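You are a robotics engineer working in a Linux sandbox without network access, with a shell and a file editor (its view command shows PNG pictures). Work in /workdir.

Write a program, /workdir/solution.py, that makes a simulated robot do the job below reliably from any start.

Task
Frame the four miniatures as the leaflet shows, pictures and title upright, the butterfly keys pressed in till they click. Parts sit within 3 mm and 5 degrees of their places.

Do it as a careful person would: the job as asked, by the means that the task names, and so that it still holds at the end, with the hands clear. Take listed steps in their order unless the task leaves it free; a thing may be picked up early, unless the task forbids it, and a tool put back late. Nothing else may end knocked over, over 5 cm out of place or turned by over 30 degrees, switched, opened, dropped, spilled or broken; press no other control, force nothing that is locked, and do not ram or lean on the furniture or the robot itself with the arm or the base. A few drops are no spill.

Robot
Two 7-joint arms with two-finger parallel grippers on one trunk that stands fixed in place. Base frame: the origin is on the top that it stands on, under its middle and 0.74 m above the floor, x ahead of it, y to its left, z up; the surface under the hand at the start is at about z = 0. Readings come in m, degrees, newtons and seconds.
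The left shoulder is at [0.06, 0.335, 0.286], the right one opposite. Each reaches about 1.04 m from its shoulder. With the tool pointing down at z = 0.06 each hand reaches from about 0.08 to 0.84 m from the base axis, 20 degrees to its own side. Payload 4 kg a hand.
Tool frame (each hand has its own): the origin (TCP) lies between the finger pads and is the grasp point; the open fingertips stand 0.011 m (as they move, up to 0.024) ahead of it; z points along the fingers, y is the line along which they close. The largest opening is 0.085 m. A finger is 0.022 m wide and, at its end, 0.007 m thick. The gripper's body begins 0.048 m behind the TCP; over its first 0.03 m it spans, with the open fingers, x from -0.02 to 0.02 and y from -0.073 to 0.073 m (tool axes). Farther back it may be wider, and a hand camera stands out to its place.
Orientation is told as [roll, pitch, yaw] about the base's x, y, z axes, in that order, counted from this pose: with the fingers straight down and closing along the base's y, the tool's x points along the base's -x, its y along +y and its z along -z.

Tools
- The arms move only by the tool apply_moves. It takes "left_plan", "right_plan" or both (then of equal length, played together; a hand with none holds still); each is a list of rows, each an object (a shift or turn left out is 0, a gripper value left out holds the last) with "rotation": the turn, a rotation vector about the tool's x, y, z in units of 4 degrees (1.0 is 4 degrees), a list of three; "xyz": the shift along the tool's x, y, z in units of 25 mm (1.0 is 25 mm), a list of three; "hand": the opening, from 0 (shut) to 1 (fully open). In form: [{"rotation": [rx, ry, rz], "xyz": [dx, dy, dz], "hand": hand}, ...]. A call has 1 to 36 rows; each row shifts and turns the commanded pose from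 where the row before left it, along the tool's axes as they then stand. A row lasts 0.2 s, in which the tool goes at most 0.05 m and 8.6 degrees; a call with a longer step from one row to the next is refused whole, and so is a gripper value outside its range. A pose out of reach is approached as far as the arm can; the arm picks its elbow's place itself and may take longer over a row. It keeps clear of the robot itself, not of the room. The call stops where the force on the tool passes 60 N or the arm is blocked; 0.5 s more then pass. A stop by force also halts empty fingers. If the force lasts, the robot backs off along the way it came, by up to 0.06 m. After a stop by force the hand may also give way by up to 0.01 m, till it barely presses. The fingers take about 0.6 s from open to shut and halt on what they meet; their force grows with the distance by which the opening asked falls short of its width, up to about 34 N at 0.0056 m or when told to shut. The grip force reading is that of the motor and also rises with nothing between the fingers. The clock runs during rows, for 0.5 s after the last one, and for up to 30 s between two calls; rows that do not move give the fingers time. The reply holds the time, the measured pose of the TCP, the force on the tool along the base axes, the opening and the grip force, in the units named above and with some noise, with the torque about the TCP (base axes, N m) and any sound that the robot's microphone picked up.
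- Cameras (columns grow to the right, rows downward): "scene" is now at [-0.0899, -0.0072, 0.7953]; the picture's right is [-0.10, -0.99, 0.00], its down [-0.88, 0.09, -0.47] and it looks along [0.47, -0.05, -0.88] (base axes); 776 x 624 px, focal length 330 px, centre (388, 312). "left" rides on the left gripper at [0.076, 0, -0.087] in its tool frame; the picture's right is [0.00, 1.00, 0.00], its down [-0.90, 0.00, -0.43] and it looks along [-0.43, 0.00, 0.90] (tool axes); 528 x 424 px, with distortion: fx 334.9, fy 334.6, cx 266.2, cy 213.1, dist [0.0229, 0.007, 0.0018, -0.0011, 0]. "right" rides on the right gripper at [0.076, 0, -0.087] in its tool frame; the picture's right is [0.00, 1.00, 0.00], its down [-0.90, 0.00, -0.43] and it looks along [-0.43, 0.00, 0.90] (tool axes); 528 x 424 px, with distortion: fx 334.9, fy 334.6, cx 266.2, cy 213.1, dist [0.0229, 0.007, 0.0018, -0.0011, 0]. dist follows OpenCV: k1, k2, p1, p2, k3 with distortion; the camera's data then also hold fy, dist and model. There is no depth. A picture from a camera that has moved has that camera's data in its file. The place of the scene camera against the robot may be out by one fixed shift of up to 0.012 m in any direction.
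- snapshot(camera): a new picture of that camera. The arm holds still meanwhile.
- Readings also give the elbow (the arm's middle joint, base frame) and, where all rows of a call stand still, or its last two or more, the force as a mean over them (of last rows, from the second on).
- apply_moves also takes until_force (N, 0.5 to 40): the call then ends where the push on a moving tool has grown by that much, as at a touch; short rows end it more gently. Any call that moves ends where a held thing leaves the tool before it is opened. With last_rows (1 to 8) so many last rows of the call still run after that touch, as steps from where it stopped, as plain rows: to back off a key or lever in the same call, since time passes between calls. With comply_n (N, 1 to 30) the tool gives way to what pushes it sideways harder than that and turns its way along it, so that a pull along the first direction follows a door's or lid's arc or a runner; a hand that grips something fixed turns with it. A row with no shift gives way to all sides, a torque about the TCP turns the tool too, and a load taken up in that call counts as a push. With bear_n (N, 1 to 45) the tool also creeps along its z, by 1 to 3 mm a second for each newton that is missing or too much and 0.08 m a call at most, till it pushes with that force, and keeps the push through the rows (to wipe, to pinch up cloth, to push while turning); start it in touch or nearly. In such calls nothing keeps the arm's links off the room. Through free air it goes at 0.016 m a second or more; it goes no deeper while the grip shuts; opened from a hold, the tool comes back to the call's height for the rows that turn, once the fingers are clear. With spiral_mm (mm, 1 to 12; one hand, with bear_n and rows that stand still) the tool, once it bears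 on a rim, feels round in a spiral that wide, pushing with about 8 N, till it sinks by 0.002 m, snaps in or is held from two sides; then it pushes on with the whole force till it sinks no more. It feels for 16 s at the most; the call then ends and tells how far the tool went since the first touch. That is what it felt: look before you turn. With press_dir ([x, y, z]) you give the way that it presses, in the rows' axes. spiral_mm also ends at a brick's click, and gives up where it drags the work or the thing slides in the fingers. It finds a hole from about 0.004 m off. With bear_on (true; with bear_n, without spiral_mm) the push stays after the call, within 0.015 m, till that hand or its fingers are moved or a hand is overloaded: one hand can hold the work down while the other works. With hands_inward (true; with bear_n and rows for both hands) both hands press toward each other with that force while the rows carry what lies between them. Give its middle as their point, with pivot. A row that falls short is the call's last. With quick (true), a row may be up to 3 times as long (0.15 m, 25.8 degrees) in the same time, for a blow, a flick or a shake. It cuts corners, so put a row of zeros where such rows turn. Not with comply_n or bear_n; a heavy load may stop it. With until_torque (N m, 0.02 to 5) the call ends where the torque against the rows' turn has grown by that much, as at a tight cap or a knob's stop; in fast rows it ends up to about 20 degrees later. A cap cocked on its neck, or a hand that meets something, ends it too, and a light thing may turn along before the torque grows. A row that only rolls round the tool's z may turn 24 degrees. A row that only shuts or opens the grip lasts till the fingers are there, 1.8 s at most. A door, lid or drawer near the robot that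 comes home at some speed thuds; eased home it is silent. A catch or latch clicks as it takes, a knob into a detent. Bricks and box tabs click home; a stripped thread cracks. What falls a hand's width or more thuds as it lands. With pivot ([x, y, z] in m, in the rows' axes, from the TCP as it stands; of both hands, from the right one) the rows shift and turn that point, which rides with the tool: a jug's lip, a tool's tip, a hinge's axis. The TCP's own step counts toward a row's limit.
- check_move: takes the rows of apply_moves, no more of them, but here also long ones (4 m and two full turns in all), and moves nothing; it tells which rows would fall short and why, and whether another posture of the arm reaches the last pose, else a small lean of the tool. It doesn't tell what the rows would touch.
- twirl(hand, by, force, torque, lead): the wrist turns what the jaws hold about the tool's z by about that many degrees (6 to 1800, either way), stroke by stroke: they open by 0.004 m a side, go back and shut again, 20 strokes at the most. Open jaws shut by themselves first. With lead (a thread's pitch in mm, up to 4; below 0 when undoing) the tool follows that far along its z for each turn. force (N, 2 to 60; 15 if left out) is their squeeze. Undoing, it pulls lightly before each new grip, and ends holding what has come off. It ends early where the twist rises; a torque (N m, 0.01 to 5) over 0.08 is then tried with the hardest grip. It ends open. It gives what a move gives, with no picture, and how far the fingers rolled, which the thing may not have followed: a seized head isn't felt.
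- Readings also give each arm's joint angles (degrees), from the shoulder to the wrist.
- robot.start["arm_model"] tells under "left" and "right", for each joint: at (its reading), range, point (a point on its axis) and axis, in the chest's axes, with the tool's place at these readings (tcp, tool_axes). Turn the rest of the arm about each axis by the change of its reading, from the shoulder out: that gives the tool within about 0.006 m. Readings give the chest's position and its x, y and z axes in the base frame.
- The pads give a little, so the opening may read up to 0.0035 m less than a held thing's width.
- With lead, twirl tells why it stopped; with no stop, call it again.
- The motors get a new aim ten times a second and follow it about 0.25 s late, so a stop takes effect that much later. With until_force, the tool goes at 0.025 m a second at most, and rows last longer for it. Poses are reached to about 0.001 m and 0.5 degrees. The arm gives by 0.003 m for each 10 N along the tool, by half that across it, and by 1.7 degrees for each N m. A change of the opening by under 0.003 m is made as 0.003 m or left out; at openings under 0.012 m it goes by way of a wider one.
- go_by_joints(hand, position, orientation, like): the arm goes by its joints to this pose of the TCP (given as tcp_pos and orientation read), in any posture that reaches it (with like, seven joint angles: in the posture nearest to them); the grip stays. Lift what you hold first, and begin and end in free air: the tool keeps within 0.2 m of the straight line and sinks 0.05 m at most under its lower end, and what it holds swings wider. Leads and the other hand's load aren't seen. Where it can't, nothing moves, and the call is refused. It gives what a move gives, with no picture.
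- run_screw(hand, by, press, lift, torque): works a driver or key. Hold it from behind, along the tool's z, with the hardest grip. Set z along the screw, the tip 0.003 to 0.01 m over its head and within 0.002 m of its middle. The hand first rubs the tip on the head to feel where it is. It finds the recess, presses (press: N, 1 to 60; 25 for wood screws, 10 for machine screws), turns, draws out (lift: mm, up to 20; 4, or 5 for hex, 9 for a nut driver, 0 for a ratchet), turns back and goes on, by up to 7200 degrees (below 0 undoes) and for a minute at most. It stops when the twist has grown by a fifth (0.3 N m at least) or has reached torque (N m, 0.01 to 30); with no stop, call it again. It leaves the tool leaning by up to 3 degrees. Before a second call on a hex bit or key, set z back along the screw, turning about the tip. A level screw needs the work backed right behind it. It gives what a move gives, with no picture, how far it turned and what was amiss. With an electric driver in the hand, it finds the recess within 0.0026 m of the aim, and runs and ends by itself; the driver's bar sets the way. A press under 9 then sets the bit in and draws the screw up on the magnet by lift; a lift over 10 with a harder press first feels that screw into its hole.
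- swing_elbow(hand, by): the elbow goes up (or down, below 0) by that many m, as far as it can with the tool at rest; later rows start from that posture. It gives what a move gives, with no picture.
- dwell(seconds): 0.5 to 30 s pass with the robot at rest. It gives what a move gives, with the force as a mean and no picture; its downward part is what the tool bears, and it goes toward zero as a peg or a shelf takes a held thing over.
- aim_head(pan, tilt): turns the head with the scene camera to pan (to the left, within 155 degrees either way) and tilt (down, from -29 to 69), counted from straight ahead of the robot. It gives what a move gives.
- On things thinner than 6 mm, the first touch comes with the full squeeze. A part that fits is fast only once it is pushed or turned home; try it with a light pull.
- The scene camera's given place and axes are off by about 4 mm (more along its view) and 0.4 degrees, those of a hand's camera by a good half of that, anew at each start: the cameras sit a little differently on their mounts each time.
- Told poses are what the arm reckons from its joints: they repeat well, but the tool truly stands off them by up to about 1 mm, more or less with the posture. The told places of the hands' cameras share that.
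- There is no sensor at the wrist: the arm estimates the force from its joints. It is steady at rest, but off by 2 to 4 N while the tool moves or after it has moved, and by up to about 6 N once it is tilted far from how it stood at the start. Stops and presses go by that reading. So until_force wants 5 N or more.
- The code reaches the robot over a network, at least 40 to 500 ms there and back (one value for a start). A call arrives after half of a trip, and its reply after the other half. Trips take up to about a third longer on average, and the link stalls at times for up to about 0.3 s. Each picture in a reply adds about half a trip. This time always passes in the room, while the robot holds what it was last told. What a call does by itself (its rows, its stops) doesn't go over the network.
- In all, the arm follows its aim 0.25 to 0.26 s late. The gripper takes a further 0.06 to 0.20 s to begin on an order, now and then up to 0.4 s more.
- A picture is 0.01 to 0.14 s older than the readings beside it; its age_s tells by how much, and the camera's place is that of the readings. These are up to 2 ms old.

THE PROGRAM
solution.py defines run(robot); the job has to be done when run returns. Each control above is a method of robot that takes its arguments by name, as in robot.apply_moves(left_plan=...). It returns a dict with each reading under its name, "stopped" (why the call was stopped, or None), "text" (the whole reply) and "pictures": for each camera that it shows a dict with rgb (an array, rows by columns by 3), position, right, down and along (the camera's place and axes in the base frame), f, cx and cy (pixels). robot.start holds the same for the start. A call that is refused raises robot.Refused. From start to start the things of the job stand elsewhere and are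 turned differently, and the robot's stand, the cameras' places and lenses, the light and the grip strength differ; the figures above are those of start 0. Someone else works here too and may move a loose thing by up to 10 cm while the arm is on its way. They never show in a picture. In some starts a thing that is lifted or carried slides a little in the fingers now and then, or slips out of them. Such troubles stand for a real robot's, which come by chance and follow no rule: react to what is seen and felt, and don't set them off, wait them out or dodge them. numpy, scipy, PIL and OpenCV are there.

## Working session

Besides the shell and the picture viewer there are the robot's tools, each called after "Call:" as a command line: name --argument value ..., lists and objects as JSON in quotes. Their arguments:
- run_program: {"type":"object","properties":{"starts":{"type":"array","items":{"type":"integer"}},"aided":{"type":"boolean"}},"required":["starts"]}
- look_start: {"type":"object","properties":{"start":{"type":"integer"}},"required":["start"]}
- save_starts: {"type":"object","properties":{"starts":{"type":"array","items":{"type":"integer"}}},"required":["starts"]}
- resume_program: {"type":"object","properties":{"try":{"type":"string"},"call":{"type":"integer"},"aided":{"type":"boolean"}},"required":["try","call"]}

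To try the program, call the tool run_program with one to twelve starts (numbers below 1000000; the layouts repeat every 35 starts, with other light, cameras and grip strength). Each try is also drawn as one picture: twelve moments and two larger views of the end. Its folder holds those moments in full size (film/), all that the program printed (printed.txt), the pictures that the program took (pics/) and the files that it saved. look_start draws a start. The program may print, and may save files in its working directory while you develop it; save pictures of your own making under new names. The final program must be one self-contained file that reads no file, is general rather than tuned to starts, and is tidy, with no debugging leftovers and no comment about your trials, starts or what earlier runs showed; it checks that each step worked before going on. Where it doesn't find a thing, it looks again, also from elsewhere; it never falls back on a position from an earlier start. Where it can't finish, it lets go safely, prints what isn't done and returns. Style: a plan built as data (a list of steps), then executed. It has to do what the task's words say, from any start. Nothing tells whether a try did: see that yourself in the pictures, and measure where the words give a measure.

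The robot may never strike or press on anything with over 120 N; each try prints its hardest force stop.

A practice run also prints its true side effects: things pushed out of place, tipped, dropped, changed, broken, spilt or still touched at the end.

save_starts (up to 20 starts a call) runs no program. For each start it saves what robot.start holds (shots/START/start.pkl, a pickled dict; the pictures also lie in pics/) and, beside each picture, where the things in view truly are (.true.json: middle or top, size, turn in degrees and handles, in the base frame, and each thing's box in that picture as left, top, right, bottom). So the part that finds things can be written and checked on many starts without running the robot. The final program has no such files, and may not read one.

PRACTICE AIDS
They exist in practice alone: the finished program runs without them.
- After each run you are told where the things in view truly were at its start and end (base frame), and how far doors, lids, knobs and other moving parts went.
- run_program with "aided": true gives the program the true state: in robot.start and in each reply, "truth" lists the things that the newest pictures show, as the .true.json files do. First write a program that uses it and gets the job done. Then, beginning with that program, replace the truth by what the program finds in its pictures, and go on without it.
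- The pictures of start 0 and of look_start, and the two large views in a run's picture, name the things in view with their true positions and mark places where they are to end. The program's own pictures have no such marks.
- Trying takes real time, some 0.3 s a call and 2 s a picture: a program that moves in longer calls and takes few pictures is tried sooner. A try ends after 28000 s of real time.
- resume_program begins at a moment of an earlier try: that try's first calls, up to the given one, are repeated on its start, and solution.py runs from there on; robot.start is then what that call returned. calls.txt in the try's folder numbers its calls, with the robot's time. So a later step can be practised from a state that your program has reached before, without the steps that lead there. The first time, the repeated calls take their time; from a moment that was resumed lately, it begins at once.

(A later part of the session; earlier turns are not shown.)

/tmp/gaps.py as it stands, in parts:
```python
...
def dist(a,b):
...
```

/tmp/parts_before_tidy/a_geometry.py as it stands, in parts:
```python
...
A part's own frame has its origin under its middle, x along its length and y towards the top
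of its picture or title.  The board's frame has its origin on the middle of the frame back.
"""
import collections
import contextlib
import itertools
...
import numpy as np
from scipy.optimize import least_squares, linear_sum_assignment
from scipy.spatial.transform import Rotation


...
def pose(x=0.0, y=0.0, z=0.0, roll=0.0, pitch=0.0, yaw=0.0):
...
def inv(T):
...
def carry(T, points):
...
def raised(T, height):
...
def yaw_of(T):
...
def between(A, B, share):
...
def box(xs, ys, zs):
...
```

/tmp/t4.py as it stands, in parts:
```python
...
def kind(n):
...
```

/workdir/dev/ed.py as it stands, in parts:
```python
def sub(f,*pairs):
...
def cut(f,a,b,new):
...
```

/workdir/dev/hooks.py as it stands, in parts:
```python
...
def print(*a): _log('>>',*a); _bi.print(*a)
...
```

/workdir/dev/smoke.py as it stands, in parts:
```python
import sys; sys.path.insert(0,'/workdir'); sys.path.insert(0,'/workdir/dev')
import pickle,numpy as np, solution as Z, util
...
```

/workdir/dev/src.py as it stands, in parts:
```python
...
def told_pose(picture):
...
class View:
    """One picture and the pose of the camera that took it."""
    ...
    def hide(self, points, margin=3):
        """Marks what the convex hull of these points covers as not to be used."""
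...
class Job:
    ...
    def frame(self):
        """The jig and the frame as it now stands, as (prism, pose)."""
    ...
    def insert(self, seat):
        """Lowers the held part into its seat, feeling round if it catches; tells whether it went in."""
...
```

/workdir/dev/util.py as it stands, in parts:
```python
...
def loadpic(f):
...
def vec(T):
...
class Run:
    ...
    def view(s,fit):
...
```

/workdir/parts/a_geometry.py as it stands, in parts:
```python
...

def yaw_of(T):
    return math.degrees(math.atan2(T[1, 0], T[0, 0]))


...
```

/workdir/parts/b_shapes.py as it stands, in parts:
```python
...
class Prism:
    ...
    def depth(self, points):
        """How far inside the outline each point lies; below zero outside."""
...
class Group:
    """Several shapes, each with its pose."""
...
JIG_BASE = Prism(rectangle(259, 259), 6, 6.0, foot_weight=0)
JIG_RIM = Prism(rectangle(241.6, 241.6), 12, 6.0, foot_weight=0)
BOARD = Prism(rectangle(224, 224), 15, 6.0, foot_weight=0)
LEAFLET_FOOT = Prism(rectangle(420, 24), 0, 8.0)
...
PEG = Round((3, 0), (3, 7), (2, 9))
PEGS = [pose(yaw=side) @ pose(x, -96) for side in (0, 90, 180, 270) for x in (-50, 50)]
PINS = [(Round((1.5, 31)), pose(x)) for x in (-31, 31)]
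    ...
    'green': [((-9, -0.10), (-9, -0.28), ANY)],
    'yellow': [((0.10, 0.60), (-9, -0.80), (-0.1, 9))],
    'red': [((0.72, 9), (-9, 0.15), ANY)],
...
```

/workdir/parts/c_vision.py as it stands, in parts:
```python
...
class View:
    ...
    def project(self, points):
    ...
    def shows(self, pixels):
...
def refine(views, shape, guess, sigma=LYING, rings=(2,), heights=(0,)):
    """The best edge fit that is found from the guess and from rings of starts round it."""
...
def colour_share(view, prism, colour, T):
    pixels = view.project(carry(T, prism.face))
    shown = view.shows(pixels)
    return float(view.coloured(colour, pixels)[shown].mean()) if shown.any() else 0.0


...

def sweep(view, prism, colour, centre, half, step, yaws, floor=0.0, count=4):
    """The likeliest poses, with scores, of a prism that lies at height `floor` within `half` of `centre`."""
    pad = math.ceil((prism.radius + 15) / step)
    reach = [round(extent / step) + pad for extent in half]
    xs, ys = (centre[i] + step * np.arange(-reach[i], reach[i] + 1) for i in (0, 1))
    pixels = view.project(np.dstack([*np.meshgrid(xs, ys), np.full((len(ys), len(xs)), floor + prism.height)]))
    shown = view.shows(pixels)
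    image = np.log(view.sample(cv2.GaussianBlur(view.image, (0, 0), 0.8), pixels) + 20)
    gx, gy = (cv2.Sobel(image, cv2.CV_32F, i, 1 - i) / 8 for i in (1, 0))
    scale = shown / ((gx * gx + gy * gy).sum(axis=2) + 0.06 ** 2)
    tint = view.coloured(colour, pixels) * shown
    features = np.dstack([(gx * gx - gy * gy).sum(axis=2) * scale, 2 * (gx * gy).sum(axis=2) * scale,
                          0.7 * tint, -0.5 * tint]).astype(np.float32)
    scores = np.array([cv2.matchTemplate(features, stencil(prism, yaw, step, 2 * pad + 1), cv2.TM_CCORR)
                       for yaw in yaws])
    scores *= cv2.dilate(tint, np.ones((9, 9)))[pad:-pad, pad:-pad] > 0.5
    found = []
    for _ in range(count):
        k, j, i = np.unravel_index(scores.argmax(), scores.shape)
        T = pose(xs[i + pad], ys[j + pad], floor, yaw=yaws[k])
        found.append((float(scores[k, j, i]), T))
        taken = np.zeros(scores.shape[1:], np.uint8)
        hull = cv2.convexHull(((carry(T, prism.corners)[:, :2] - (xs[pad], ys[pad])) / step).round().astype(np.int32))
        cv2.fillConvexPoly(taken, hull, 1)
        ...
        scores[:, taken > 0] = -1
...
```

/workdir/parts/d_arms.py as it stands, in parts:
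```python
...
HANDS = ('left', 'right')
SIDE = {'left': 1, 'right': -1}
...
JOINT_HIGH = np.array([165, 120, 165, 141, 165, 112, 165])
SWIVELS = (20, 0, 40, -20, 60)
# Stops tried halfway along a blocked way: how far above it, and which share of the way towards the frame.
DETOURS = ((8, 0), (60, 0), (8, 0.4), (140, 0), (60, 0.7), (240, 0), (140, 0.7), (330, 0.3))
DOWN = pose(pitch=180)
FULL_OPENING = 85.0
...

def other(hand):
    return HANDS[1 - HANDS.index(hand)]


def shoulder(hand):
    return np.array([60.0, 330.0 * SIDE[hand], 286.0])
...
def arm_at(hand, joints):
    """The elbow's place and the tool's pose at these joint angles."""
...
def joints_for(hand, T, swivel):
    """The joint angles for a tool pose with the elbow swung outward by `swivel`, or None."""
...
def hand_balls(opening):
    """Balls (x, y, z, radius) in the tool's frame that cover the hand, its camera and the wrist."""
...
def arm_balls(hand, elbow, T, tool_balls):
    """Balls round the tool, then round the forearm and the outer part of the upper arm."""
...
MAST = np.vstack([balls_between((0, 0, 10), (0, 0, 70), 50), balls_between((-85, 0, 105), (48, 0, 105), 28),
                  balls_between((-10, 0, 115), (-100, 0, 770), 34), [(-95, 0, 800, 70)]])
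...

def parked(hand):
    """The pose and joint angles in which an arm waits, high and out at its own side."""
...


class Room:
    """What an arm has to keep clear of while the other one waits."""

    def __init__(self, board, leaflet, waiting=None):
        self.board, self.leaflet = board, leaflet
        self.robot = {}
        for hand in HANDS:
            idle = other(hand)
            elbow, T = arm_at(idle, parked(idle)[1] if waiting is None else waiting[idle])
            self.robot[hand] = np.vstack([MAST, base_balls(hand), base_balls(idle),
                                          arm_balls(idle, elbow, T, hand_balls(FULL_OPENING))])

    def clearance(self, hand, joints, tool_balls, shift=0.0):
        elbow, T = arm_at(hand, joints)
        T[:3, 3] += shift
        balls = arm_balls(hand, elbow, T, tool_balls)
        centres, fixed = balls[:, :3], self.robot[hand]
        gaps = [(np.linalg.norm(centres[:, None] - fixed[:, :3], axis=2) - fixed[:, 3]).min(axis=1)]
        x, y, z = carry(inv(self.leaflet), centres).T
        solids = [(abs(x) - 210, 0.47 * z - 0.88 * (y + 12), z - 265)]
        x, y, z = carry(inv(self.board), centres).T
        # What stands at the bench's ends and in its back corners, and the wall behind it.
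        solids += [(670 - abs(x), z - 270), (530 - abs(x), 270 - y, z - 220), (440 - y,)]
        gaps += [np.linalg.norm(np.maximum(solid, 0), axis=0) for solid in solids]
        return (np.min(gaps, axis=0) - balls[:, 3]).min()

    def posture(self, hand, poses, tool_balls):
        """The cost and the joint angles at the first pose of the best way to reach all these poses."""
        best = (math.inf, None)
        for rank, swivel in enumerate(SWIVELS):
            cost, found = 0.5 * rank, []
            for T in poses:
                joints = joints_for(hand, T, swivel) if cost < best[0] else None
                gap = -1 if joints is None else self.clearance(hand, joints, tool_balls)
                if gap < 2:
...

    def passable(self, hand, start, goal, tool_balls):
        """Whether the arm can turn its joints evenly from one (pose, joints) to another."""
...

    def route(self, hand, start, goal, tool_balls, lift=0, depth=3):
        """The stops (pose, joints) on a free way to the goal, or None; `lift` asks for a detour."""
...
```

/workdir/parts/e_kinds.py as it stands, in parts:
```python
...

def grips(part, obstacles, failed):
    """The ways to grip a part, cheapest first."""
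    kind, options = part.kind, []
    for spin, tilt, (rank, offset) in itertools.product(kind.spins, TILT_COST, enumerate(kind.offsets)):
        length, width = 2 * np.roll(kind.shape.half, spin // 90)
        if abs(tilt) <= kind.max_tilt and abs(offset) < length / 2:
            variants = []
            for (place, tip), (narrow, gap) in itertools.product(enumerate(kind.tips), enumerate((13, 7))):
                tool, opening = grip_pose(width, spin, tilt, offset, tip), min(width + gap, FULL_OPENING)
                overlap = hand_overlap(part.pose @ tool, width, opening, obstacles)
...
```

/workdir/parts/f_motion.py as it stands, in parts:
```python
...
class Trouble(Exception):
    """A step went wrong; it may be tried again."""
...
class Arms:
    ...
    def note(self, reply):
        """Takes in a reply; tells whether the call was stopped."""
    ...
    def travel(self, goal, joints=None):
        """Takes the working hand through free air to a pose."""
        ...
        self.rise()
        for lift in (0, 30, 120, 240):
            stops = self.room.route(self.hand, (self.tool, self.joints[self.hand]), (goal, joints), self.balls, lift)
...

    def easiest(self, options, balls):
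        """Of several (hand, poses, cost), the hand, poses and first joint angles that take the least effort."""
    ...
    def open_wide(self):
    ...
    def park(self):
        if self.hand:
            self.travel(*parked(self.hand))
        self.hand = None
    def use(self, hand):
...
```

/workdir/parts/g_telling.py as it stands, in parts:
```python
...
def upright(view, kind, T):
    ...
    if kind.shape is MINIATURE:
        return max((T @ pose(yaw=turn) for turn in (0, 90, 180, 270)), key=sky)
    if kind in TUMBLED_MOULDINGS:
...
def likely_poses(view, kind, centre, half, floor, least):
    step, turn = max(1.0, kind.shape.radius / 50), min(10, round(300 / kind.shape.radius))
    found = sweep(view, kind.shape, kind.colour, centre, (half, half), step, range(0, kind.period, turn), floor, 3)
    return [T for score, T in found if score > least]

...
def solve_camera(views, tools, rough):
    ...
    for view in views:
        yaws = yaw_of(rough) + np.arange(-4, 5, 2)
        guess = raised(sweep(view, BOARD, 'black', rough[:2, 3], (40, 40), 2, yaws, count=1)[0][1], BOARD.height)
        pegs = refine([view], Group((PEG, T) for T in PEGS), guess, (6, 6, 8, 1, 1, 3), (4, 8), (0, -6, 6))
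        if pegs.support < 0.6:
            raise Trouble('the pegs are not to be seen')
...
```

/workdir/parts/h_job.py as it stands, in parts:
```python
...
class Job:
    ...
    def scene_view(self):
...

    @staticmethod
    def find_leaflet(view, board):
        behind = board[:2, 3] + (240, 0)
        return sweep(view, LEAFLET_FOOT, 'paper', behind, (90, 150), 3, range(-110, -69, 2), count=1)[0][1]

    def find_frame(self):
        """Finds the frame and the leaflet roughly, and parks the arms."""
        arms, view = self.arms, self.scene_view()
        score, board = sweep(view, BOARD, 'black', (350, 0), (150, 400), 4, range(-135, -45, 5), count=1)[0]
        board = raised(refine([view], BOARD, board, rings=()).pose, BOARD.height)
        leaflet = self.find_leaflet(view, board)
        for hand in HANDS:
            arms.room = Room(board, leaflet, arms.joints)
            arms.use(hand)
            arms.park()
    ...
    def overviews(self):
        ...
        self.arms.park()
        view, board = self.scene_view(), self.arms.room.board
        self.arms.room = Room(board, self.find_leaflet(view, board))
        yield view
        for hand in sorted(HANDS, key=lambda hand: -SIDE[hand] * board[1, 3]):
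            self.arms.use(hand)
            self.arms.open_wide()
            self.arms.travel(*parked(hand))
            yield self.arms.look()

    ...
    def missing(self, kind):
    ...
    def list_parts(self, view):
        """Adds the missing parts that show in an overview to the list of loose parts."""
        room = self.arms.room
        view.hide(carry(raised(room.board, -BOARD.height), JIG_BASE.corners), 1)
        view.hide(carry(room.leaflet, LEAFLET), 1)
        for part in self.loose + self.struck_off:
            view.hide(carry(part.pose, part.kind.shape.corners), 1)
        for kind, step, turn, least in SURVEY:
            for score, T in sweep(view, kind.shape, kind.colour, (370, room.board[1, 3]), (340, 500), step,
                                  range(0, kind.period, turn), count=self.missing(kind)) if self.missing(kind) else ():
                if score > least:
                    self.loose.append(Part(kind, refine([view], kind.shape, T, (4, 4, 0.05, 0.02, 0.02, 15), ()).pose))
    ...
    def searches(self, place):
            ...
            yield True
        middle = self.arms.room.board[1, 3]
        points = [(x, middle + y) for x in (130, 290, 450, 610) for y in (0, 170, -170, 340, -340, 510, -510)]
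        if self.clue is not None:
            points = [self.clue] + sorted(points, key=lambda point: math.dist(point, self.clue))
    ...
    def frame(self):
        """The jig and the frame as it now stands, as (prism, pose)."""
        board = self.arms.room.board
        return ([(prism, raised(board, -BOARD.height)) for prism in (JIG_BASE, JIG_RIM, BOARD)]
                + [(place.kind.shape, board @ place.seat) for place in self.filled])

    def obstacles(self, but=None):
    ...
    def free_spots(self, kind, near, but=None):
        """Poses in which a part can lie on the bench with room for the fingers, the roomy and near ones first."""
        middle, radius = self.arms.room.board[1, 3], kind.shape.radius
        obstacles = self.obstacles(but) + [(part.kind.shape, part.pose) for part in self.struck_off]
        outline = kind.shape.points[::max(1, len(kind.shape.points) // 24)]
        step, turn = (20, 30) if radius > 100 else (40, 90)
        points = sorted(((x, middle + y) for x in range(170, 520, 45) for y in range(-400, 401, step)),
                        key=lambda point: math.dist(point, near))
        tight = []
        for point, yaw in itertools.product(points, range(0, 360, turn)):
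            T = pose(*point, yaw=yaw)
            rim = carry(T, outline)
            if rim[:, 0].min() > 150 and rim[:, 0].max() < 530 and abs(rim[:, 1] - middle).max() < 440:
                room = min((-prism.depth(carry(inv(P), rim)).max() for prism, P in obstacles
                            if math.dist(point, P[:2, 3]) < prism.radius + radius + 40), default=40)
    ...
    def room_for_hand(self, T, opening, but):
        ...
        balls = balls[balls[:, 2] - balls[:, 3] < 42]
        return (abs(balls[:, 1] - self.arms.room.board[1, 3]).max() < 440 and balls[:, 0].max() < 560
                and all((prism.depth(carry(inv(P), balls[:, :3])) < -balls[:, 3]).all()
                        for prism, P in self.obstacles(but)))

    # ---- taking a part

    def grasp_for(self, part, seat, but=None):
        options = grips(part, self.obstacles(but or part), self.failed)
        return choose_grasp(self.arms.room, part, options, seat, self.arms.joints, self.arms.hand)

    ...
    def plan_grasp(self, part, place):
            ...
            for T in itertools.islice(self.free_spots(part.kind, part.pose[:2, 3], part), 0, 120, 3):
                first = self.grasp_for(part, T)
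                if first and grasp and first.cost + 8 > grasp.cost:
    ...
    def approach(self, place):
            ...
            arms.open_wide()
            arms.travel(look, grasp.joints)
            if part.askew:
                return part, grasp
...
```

View /tmp/m.png

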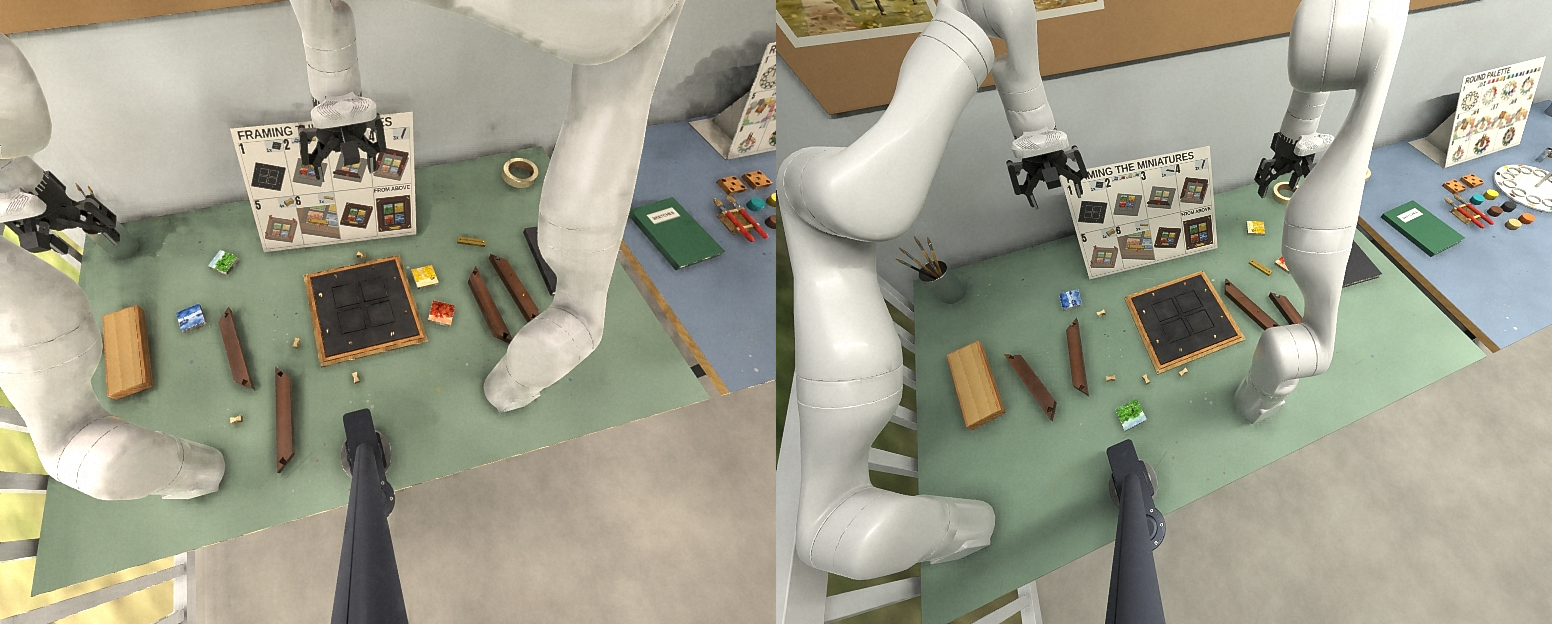

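```bash
cd /workdir && cp -r parts dev/parts_v1 && cat > /tmp/e1.py <<'EOF'
import sys; sys.path.insert(0,'/workdir/dev')
from ed import *
sub('parts/a_geometry.py','from scipy.optimize import least_squares, linear_sum_assignment\n',
 'from scipy.optimize import least_squares, linear_sum_assignment\nfrom scipy.sparse.csgraph import dijkstra\n',
 "of its picture or title.  The board's frame has its origin on the middle of the frame back.\n",
 "of its picture or title.  The board's frame has its origin on the middle of the frame back and\ny towards the leaflet; the bench's frame lies straight under it.\n",
 'import collections\n','')
sub('parts/b_shapes.py',"'yellow': [((0.10, 0.60), (-9, -0.80), (-0.1, 9))],","'yellow': [((0.10, 0.60), (-9, -0.80), (-0.1, 9)), ((0.0, 0.2), (-9, -0.5), (0.03, 9))],")
cut('parts/c_vision.py','def sweep(','    shown = view.shows(pixels)\n    image','''def sweep(view, prism, colour, middle, half, step, yaws, count=1):
    """The likeliest poses, with scores, of a prism that lies within `half` of the pose `middle`, turned by `yaws`."""
    pad = math.ceil((prism.radius + 15) / step)
    xs, ys = (step * np.arange(-reach - pad, reach + pad + 1) for reach in np.round(np.divide(half, step)))
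    pixels = view.project(carry(middle, np.dstack([*np.meshgrid(xs, ys), np.full((len(ys), len(xs)), prism.height)])))
''')
sub('parts/c_vision.py','''        T = pose(xs[i + pad], ys[j + pad], floor, yaw=yaws[k])
        found.append((float(scores[k, j, i]), T))
''','''        T = pose(xs[i + pad], ys[j + pad], yaw=yaws[k])
        found.append((float(scores[k, j, i]), middle @ T))
''')
sub('parts/g_telling.py','''    found = sweep(view, kind.shape, kind.colour, centre, (half, half), step, range(0, kind.period, turn), floor, 3)
''','''    yaws = range(0, kind.period, turn)
    found = sweep(view, kind.shape, kind.colour, pose(*centre, floor), (half, half), step, yaws, 3)
''','''        yaws = yaw_of(rough) + np.arange(-4, 5, 2)
        guess = raised(sweep(view, BOARD, 'black', rough[:2, 3], (40, 40), 2, yaws, count=1)[0][1], BOARD.height)
        pegs = refine([view], Group((PEG, T) for T in PEGS), guess, (6, 6, 8, 1, 1, 3), (4, 8), (0, -6, 6))
''','''        [(_, back)] = sweep(view, BOARD, 'black', raised(rough, -BOARD.height), (40, 40), 2, range(-4, 5, 2))
        pegs = refine([view], Group((PEG, T) for T in PEGS), raised(back, BOARD.height),
                      (6, 6, 8, 1, 1, 3), (4, 8), (0, -6, 6))
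''')
# ---- arms
sub('parts/d_arms.py','SWIVELS = (20, 0, 40, -20, 60)','SWIVELS = (20, 0, 40, -20, 60, -40)',
'''# Stops tried halfway along a blocked way: how far above it, and which share of the way towards the frame.
DETOURS = ((8, 0), (60, 0), (8, 0.4), (140, 0), (60, 0.7), (240, 0), (140, 0.7), (330, 0.3))
''','''# Stops tried beside a blocked way: how far above it, and which share of the way towards the frame.
DETOURS = ((8, 0), (60, 0), (8, 0.4), (140, 0), (60, 0.7), (240, 0), (140, 0.7), (330, 0.3))
''')
cut('parts/d_arms.py','def parked(hand):','    def posture(','''class Room:
    """What an arm has to keep clear of while the other one waits."""

    def __init__(self, board, leaflet, waiting=None):
        self.board, self.leaflet, self.bench = board, leaflet, raised(board, -BOARD.height)
        self.robot = {hand: np.vstack([MAST, *map(base_balls, HANDS)]) for hand in HANDS}
        self.parked = {hand: self.parking(hand) for hand in HANDS}
        for hand, idle in zip(HANDS, HANDS[::-1]):
            elbow, T = arm_at(idle, self.parked[idle][1] if waiting is None else waiting[idle])
            self.robot[hand] = np.vstack([self.robot[hand], arm_balls(idle, elbow, T, hand_balls(FULL_OPENING))])

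    def parking(self, hand):
        """The pose and joint angles in which an arm waits: high, and as far out at its own side as there is room."""
        for outward in range(70, -21, -10):
            T = pose(*shoulder(hand)[:2], yaw=outward * SIDE[hand]) @ pose(390, 0, 370, yaw=180) @ DOWN
            if self.clearance(hand, joints_for(hand, T, 0), hand_balls(FULL_OPENING)) > 30:
                break
        return T, joints_for(hand, T, 0)

    def clearance(self, hand, joints, tool_balls, shift=0.0):
        elbow, T = arm_at(hand, joints)
        T[:3, 3] += shift
        balls = arm_balls(hand, elbow, T, tool_balls)
        centres, fixed = balls[:, :3], self.robot[hand]
        gaps = [(np.linalg.norm(centres[:, None] - fixed[:, :3], axis=2) - fixed[:, 3]).min(axis=1)]
        x, y, z = carry(inv(self.leaflet), centres).T
        solids = [(abs(x) - 210, 0.47 * z - 0.88 * (y + 12), z - 265)]
        x, y, z = carry(inv(self.board), centres).T
        # What stands at the bench's ends and in its back corners, the wall behind it and the pinboard on that.
        solids += [(670 - abs(x), z - 270), (530 - abs(x), 270 - y, z - 220), (440 - y,), (420 - y, 390 - z)]
        gaps += [np.linalg.norm(np.maximum(solid, 0), axis=0) for solid in solids]
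        return (np.min(gaps, axis=0) - balls[:, 3]).min()

''')
cut('parts/d_arms.py','    def route(',None,'''    def detours(self, hand, start, goal, tool_balls):
        """Yields free stops (pose, joints) above and beside the direct way."""
        for share, (rise, pull) in itertools.product((0.5, 0.25, 0.75, 0, 1), DETOURS):
            direct = start[1] + (goal[1] - start[1]) * share
            T = arm_at(hand, direct)[1]
            T[2, 3] = between(start[0], goal[0], share)[2, 3] + rise
            T[:2, 3] += (self.board[:2, 3] - T[:2, 3]) * pull
            options = [joints for joints in (joints_for(hand, T, swivel) for swivel in SWIVELS) if joints is not None]
            for joints in sorted(options, key=lambda joints: abs(joints - direct).sum()):
                if self.clearance(hand, joints, tool_balls) > 15:
                    yield T, joints
                    break

    def routes(self, hand, start, goal, tool_balls):
        """Yields free ways to the goal as lists of stops (pose, joints); no two begin alike."""
        if self.passable(hand, start, goal, tool_balls):
            yield [goal]
        stops, free = [start, goal, *self.detours(hand, start, goal, tool_balls)], set()
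        angles = np.array([joints for _, joints in stops])
        lengths = np.linalg.norm(angles[:, None] - angles, axis=2) + 60
        lengths[0, 1] = np.inf
        while True:
            before, way = dijkstra(lengths, indices=0, return_predecessors=True)[1], [1]
            while way[0] > 0:
                way.insert(0, before[way[0]])
            if way[0] < 0:
                return
            for a, b in zip(way, way[1:]):
                if (a, b) not in free and not self.passable(hand, stops[a], stops[b], tool_balls):
                    lengths[a, b] = lengths[b, a] = np.inf
                    break
                free.add((a, b))
            else:
                yield [stops[index] for index in way[1:]]
                lengths[0, way[1]] = np.inf


''')
sub('parts/d_arms.py','''def other(hand):
    return HANDS[1 - HANDS.index(hand)]


''','')
cut('parts/f_motion.py','        for lift in (0, 30, 120, 240):','    def easiest(','''        refusals = 0
        while refusals < 6:
            routes = self.room.routes(self.hand, (self.tool, self.joints[self.hand]), (goal, joints), self.balls)
            stops = next(itertools.islice(routes, refusals, None), None)
            if stops is None:
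                break
            try:
                for T, like in stops:
                    orientation = Rotation.from_matrix((T @ DOWN)[:3, :3]).as_euler('xyz', degrees=True)
                    if self.note(self.robot.go_by_joints(hand=self.hand, position=(T[:3, 3] / 1000).tolist(),
                                                         orientation=orientation.tolist(), like=like.tolist())):
                        raise Trouble('the arm was stopped on its way')
                    self.aim = T
                return
            except self.robot.Refused:
                refusals += 1
        raise Trouble('there is no free way for the arm')

''')
sub('parts/f_motion.py','self.travel(*parked(self.hand))','self.travel(*self.room.parked[self.hand])')
EOF
python3 /tmp/e1.py; grep -n "collections\|other(\|parked" parts/*.py; grep -l REFUSED runs/0[12]*/log.txt | while read f; do echo $f; grep -B2 -A3 REFUSED $f | cut -c1-220; done
```

```text
parts/d_arms.py:115:        self.parked = {hand: self.parking(hand) for hand in HANDS}
parts/d_arms.py:117:            elbow, T = arm_at(idle, self.parked[idle][1] if waiting is None else waiting[idle])
parts/f_motion.py:12:    """The robot's controls in mm and poses.  One hand works while the other is parked."""
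parts/f_motion.py:171:            self.travel(*self.room.parked[self.hand])
parts/h_job.py:77:        """Yields pictures of the bench: the scene camera's, then the parked hands' of what the arms hide from it."""
parts/h_job.py:85:            self.arms.travel(*parked(hand))
runs/015_start18/log.txt
451 apply l  t 1045.0 [215.3, -345.7, 18.4] [0.3, -19.9, -90.0] F [1.2, 0.6, 2.5] w 76.0 34.2 [86, 58, 23, 74, -42, 36, -135]  
452 apply l  t 1046.9 [215.1, -344.9, 78.7] [0.2, -19.9, -90.0] F [0.6, 0.5, -0.7] w 76.0 34.3 [88, 53, 26, 73, -39, 43, -139]  
453 go_by_joints REFUSED it found no way there; nothing moved
454 go_by_joints REFUSED it found no way there; nothing moved
455 go_by l  t 1055.5 [228.2, -239.2, 206.9] [36.5, -10.4, 171.8] F [0.9, 0.7, 0.3] w 76.0 33.3 [79, 33, 31, 99, -68, 52, -5]  
456 go_by l  t 1063.8 [215.2, -338.7, 79.4] [-0.2, 50.1, 90.0] F [1.7, 0.1, 1.5] w 76.0 33.3 [87, 52, 26, 105, -133, 38, 136]  
457 apply l  t 1064.9 [216.1, -338.8, 49.1] [-0.3, 50.2, 90.0] F [1.9, 0.6, 1.4] w 76.0 33.4 [88, 56, 26, 105, -137, 42, 138]  
--
485 apply l  t 1129.9 [216.2, -347.0, 19.4] [0.0, -19.8, -89.9] F [0.0, 1.0, 2.8] w 76.0 34.4 [86, 58, 22, 74, -41, 36, -136]  
486 apply l  t 1131.8 [215.6, -347.5, 80.0] [0.0, -19.8, -90.0] F [-0.2, -0.3, 1.4] w 76.0 34.2 [87, 53, 25, 72, -38, 43, -140]  
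487 go_by_joints REFUSED it found no way there; nothing moved
488 go_by_joints REFUSED it found no way there; nothing moved
489 go_by l  t 1140.4 [227.2, -241.1, 206.0] [36.8, -10.9, 171.4] F [0.9, 0.6, -0.8] w 76.0 34.0 [79, 33, 30, 98, -68, 52, -5]  
490 go_by l  t 1148.5 [214.6, -342.2, 74.9] [0.3, 50.3, 90.5] F [1.6, -0.1, 2.7] w 76.0 33.8 [88, 53, 28, 105, -133, 40, 134]  
491 apply l  t 1149.7 [215.4, -342.2, 46.2] [0.3, 50.4, 90.5] F [0.6, 0.8, 1.0] w 76.0 34.6 [88, 57, 27, 104, -137, 42, 138]  
```

```bash
cd /workdir && cp dev/parts_v1/f_motion.py parts/f_motion.py && cat > /tmp/e2.py <<'EOF'
import sys; sys.path.insert(0,'/workdir/dev')
from ed import *
sub('parts/f_motion.py','self.travel(*parked(self.hand))','self.travel(*self.room.parked[self.hand])')
cut('parts/d_arms.py','    def detours(',None,'''    def detours(self, hand, start, goal, tool_balls, lift):
        """Yields free stops (pose, joints) above and beside the direct way."""
        for share, (rise, pull) in itertools.product((0.5, 0.25, 0.75, 0, 1), DETOURS):
            direct = start[1] + (goal[1] - start[1]) * share
            T = arm_at(hand, direct)[1]
            T[2, 3] = between(start[0], goal[0], share)[2, 3] + rise + lift
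            T[:2, 3] += (self.board[:2, 3] - T[:2, 3]) * pull
            options = [joints for joints in (joints_for(hand, T, swivel) for swivel in SWIVELS) if joints is not None]
            for joints in sorted(options, key=lambda joints: abs(joints - direct).sum()):
                if self.clearance(hand, joints, tool_balls) > 15:
                    yield T, joints
                    break

    def route(self, hand, start, goal, tool_balls, lift=0):
        """The stops (pose, joints) on a short free way to the goal, or None; `lift` asks for a detour that high."""
        if not lift and self.passable(hand, start, goal, tool_balls):
            return [goal]
        stops, free = [start, goal, *self.detours(hand, start, goal, tool_balls, lift)], set()
        angles = np.array([joints for _, joints in stops])
        lengths = np.linalg.norm(angles[:, None] - angles, axis=2) + 60
        blocked = (0, 1)
        while blocked:
            lengths[blocked] = np.inf
            before, way = dijkstra(lengths, indices=0, return_predecessors=True)[1], [1]
            while way[0] > 0:
                way.insert(0, before[way[0]])
            if way[0] < 0:
                return None
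            legs = list(zip(way, way[1:]))
            blocked = next(((a, b) for a, b in legs
                            if (a, b) not in free and not self.passable(hand, stops[a], stops[b], tool_balls)), None)
            free.update(legs[:legs.index(blocked)] if blocked else ())
        return [stops[index] for index in way[1:]]


''')
# ---- kinds
sub('parts/e_kinds.py','''def grips(part, obstacles, failed):
    """The ways to grip a part, cheapest first."""
''','''def grips(part, obstacles, failed, steep):
    """The ways to grip a part, cheapest first; with `steep` also the low, slanting ones that do not suit its seat."""
''','''        if abs(tilt) <= kind.max_tilt and abs(offset) < length / 2:
            variants = []
            for (place, tip), (narrow, gap) in itertools.product(enumerate(kind.tips), enumerate((13, 7))):
''','''        tips = kind.tips if abs(tilt) <= kind.max_tilt else (2.5,) * steep
        if tips and abs(offset) < length / 2:
            variants = []
            for (place, tip), (narrow, gap) in itertools.product(enumerate(tips), enumerate((13, 7))):
''')
# ---- job
J='parts/h_job.py'
cut(J,'    @staticmethod\n    def find_leaflet','        for hand in HANDS:\n            arms.room = Room(board, leaflet, arms.joints)','''    @staticmethod
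    def find_leaflet(view, bench):
        """The score and the pose of the leaflet's foot, sought behind the frame."""
        return sweep(view, LEAFLET_FOOT, 'paper', bench @ pose(y=240), (150, 90), 3, range(-20, 21, 2))[0]

    def find_frame(self):
        """Finds the frame and the leaflet, which stands at its top, roughly; parks the arms."""
        arms, view = self.arms, self.scene_view()
        [(score, back)] = sweep(view, BOARD, 'black', pose(400), (250, 400), 4, range(0, 90, 5))
        back = refine([view], BOARD, back, rings=()).pose
        (_, leaflet), bench = max(((self.find_leaflet(view, T), T) for T in quarter_turns(back)),
                                  key=lambda found: found[0][0])
        board = raised(bench, BOARD.height)
''')
sub(J,'''        view, board = self.scene_view(), self.arms.room.board
        self.arms.room = Room(board, self.find_leaflet(view, board))
        yield view
        for hand in sorted(HANDS, key=lambda hand: -SIDE[hand] * board[1, 3]):
            self.arms.use(hand)
            self.arms.open_wide()
            self.arms.travel(*parked(hand))
''','''        view, room = self.scene_view(), self.arms.room
        self.arms.room = Room(room.board, self.find_leaflet(view, room.bench)[1])
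        yield view
        for hand in sorted(HANDS, key=lambda hand: -SIDE[hand] * room.board[1, 3]):
            self.arms.use(hand)
            self.arms.open_wide()
            self.arms.travel(*self.arms.room.parked[hand])
''','''        view.hide(carry(raised(room.board, -BOARD.height), JIG_BASE.corners), 1)
''','''        view.hide(carry(room.bench, JIG_BASE.corners), 1)
''','''            for score, T in sweep(view, kind.shape, kind.colour, (370, room.board[1, 3]), (340, 500), step,
                                  range(0, kind.period, turn), count=self.missing(kind)) if self.missing(kind) else ():
''','''            for score, T in sweep(view, kind.shape, kind.colour, room.bench @ pose(y=25), (500, 340), step,
                                  range(0, kind.period, turn), self.missing(kind)) if self.missing(kind) else ():
''','''        middle = self.arms.room.board[1, 3]
        points = [(x, middle + y) for x in (130, 290, 450, 610) for y in (0, 170, -170, 340, -340, 510, -510)]
''','''        grid = box((0, -170, 170, -340, 340, -510, 510), (-215, -55, 105, 265), [0])
        points = list(carry(self.arms.room.bench, grid)[:, :2])
''','''        board = self.arms.room.board
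        return ([(prism, raised(board, -BOARD.height)) for prism in (JIG_BASE, JIG_RIM, BOARD)]
                + [(place.kind.shape, board @ place.seat) for place in self.filled])
''','''        room = self.arms.room
        return ([(prism, room.bench) for prism in (JIG_BASE, JIG_RIM, BOARD)]
                + [(place.kind.shape, room.board @ place.seat) for place in self.filled])
''','''        middle, radius = self.arms.room.board[1, 3], kind.shape.radius
''','''        bench, radius = self.arms.room.bench, kind.shape.radius
''','''        points = sorted(((x, middle + y) for x in range(170, 520, 45) for y in range(-400, 401, step)),
                        key=lambda point: math.dist(point, near))
        tight = []
        for point, yaw in itertools.product(points, range(0, 360, turn)):
            T = pose(*point, yaw=yaw)
            rim = carry(T, outline)
            if rim[:, 0].min() > 150 and rim[:, 0].max() < 530 and abs(rim[:, 1] - middle).max() < 440:
''','''        grid = carry(bench, box(range(-400, 401, step), range(-175, 175, 45), [0]))
        tight = []
        for point, yaw in itertools.product(sorted(grid[:, :2], key=lambda point: math.dist(point, near)),
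                                            range(0, 360, turn)):
            T = pose(*point, yaw=yaw)
            rim = carry(T, outline)
            if rim[:, 0].min() > 150 and np.all(abs(carry(inv(bench), rim)[:, :2]) < (440, 190)):
''','''        return (abs(balls[:, 1] - self.arms.room.board[1, 3]).max() < 440 and balls[:, 0].max() < 560
                and all((prism.depth(carry(inv(P), balls[:, :3])) < -balls[:, 3]).all()
                        for prism, P in self.obstacles(but)))
''','''        x, y, _ = carry(inv(self.arms.room.bench), balls[:, :3]).T
        return (abs(x).max() < 440 and y.max() < 215
                and all((prism.depth(carry(inv(P), balls[:, :3])) < -balls[:, 3]).all()
                        for prism, P in self.obstacles(but)))
''','''    def grasp_for(self, part, seat, but=None):
        options = grips(part, self.obstacles(but or part), self.failed)
''','''    def grasp_for(self, part, seat, but=None, steep=False):
        options = grips(part, self.obstacles(but or part), self.failed, steep)
''','first = self.grasp_for(part, T)','first = self.grasp_for(part, T, steep=True)',
'''            arms.travel(look, grasp.joints)
''','''            self.failed.append(part.pose @ grasp.tool)
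            arms.travel(look, grasp.joints)
            self.failed.pop()
''')
sub('parts/a_geometry.py','def yaw_of(T):','''def quarter_turns(T):
    return [T @ pose(yaw=turn) for turn in (0, 90, 180, 270)]


def yaw_of(T):''')
sub('parts/g_telling.py','max((T @ pose(yaw=turn) for turn in (0, 90, 180, 270)), key=sky)','max(quarter_turns(T), key=sky)')
sub('parts/b_shapes.py','PEGS = [pose(yaw=side) @ pose(x, -96) for side in (0, 90, 180, 270) for x in (-50, 50)]','PEGS = [side @ pose(x, -96) for side in quarter_turns(pose()) for x in (-50, 50)]')
EOF
python3 /tmp/e2.py && python3 dev/build.py && cat > /tmp/ff.py <<'EOF'
import sys; sys.path.insert(0,'/workdir/dev')
from util import *
import re
files=[f'/workdir/shots/{s}/pics/000_scene.png' for s in range(32)]
for f in files:
    view=View(loadpic(f),told_pose(loadpic(f))); t=time.time()
    [(score, back)] = sweep(view, BOARD, 'black', pose(400), (250, 400), 4, range(0, 90, 5))
    back = refine([view], BOARD, back, rings=()).pose
    r=[(Job.find_leaflet(view,T),T) for T in quarter_turns(back)]; r.sort(key=lambda q:-q[0][0])
    print(f.split('/')[3],'%.2f'%score,vec(r[0][1])[[0,1,5]].round(),np.round([q[0][0] for q in r],2),vec(inv(r[0][1])@r[0][0][1]@pose(0,84))[[0,1,5]].round(),'%.1fs'%(time.time()-t))
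EOF
python3 /tmp/ff.py
```

```text
1733 lines
0 1.58 [325. -61. -90.] [1.15 0.41 0.41 0.12] [-15. 327.   0.] 1.0s
1 1.61 [342. -66. -90.] [1.15 0.38 0.35 0.12] [  3. 324.   0.] 1.0s
2 1.62 [335. -68. -90.] [1.16 0.33 0.16 0.13] [ -6. 324.   0.] 1.0s
3 1.58 [345. 139. -90.] [1.16 0.35 0.24 0.2 ] [-30. 327.   0.] 1.0s
4 1.61 [350. -77. -90.] [1.15 0.34 0.16 0.12] [ -3. 327.   0.] 0.9s
5 1.61 [344. -62. -90.] [1.14 0.37 0.35 0.14] [  0. 327.   0.] 1.0s
6 1.60 [349. -82. -90.] [1.14 0.39 0.27 0.17] [ 15. 324.   0.] 1.0s
7 1.61 [341. -70. -90.] [1.16 0.34 0.32 0.15] [  3. 324.   0.] 1.0s
8 1.60 [343. -63. -90.] [1.14 0.38 0.33 0.17] [ 63. 300.   6.] 0.9s
9 1.57 [331. -64. -90.] [1.16 0.5  0.07 0.  ] [ -3. 306.  -6.] 1.0s
10 1.60 [348. -87. -90.] [1.17 0.37 0.31 0.12] [  3. 327.  -2.] 1.0s
11 1.59 [ 355. -266.  -90.] [1.13 0.44 0.41 0.41] [-24. 315.   2.] 0.9s
12 1.61 [333. 138. -89.] [1.16 0.33 0.32 0.31] [ -3. 327.   0.] 1.0s
13 1.60 [ 328. -266.  -91.] [1.16 0.4  0.36 0.3 ] [ 48. 324.   0.] 0.9s
14 1.61 [368. -70. -90.] [1.16 0.37 0.34 0.15] [ -3. 330.   0.] 1.0s
15 1.62 [346. 134. -90.] [0.86 0.43 0.3  0.28] [  3. 324.  -2.] 1.0s
16 1.59 [342. 235. -90.] [0.88 0.42 0.33 0.28] [ -3. 327.   0.] 1.0s
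17 1.59 [344. -63. -90.] [1.14 0.35 0.12 0.  ] [ -6. 330.   0.] 1.0s
18 1.59 [339. -68. -90.] [1.15 0.36 0.35 0.13] [ -6. 327.   0.] 1.0s
19 1.60 [341. -67. -90.] [1.15 0.34 0.26 0.13] [ -3. 327.   0.] 1.0s
20 1.61 [ 347. -268.  -91.] [1.13 0.43 0.37 0.15] [ 51. 309.   0.] 1.0s
21 1.59 [421.  -3.   0.] [1.13 0.29 0.28 0.28] [ 18. 321.   0.] 1.0s
22 1.59 [292. 125. -90.] [1.14 0.39 0.3  0.23] [  6. 321.   0.] 0.9s
23 1.60 [332. -71. -91.] [1.15 0.44 0.34 0.1 ] [-12. 324.  -2.] 1.0s
24 1.60 [ 332. -260.  -90.] [1.15 0.48 0.41 0.41] [ 18. 312.  -6.] 0.9s
25 1.60 [341. -69. -90.] [1.14 0.44 0.3  0.13] [-15. 321.   0.] 1.0s
26 1.59 [350. -65. -90.] [1.18 0.21 0.18 0.16] [ 66. 309.  -2.] 1.0s
27 1.60 [335. -69. -90.] [1.13 0.36 0.26 0.21] [ 21. 324.   0.] 1.0s
28 1.59 [364. -85. -90.] [1.15 0.31 0.1  0.  ] [ -3. 327.   0.] 1.0s
29 1.62 [346. -60. -90.] [1.16 0.46 0.28 0.1 ] [ 30. 321.   0.] 1.0s
30 1.60 [ 336. -262.  -90.] [1.16 0.42 0.38 0.34] [ 12. 327.   0.] 1.0s
31 1.60 [347. -65. -90.] [1.15 0.35 0.3  0.15] [130. 283.  12.] 1.0s
```

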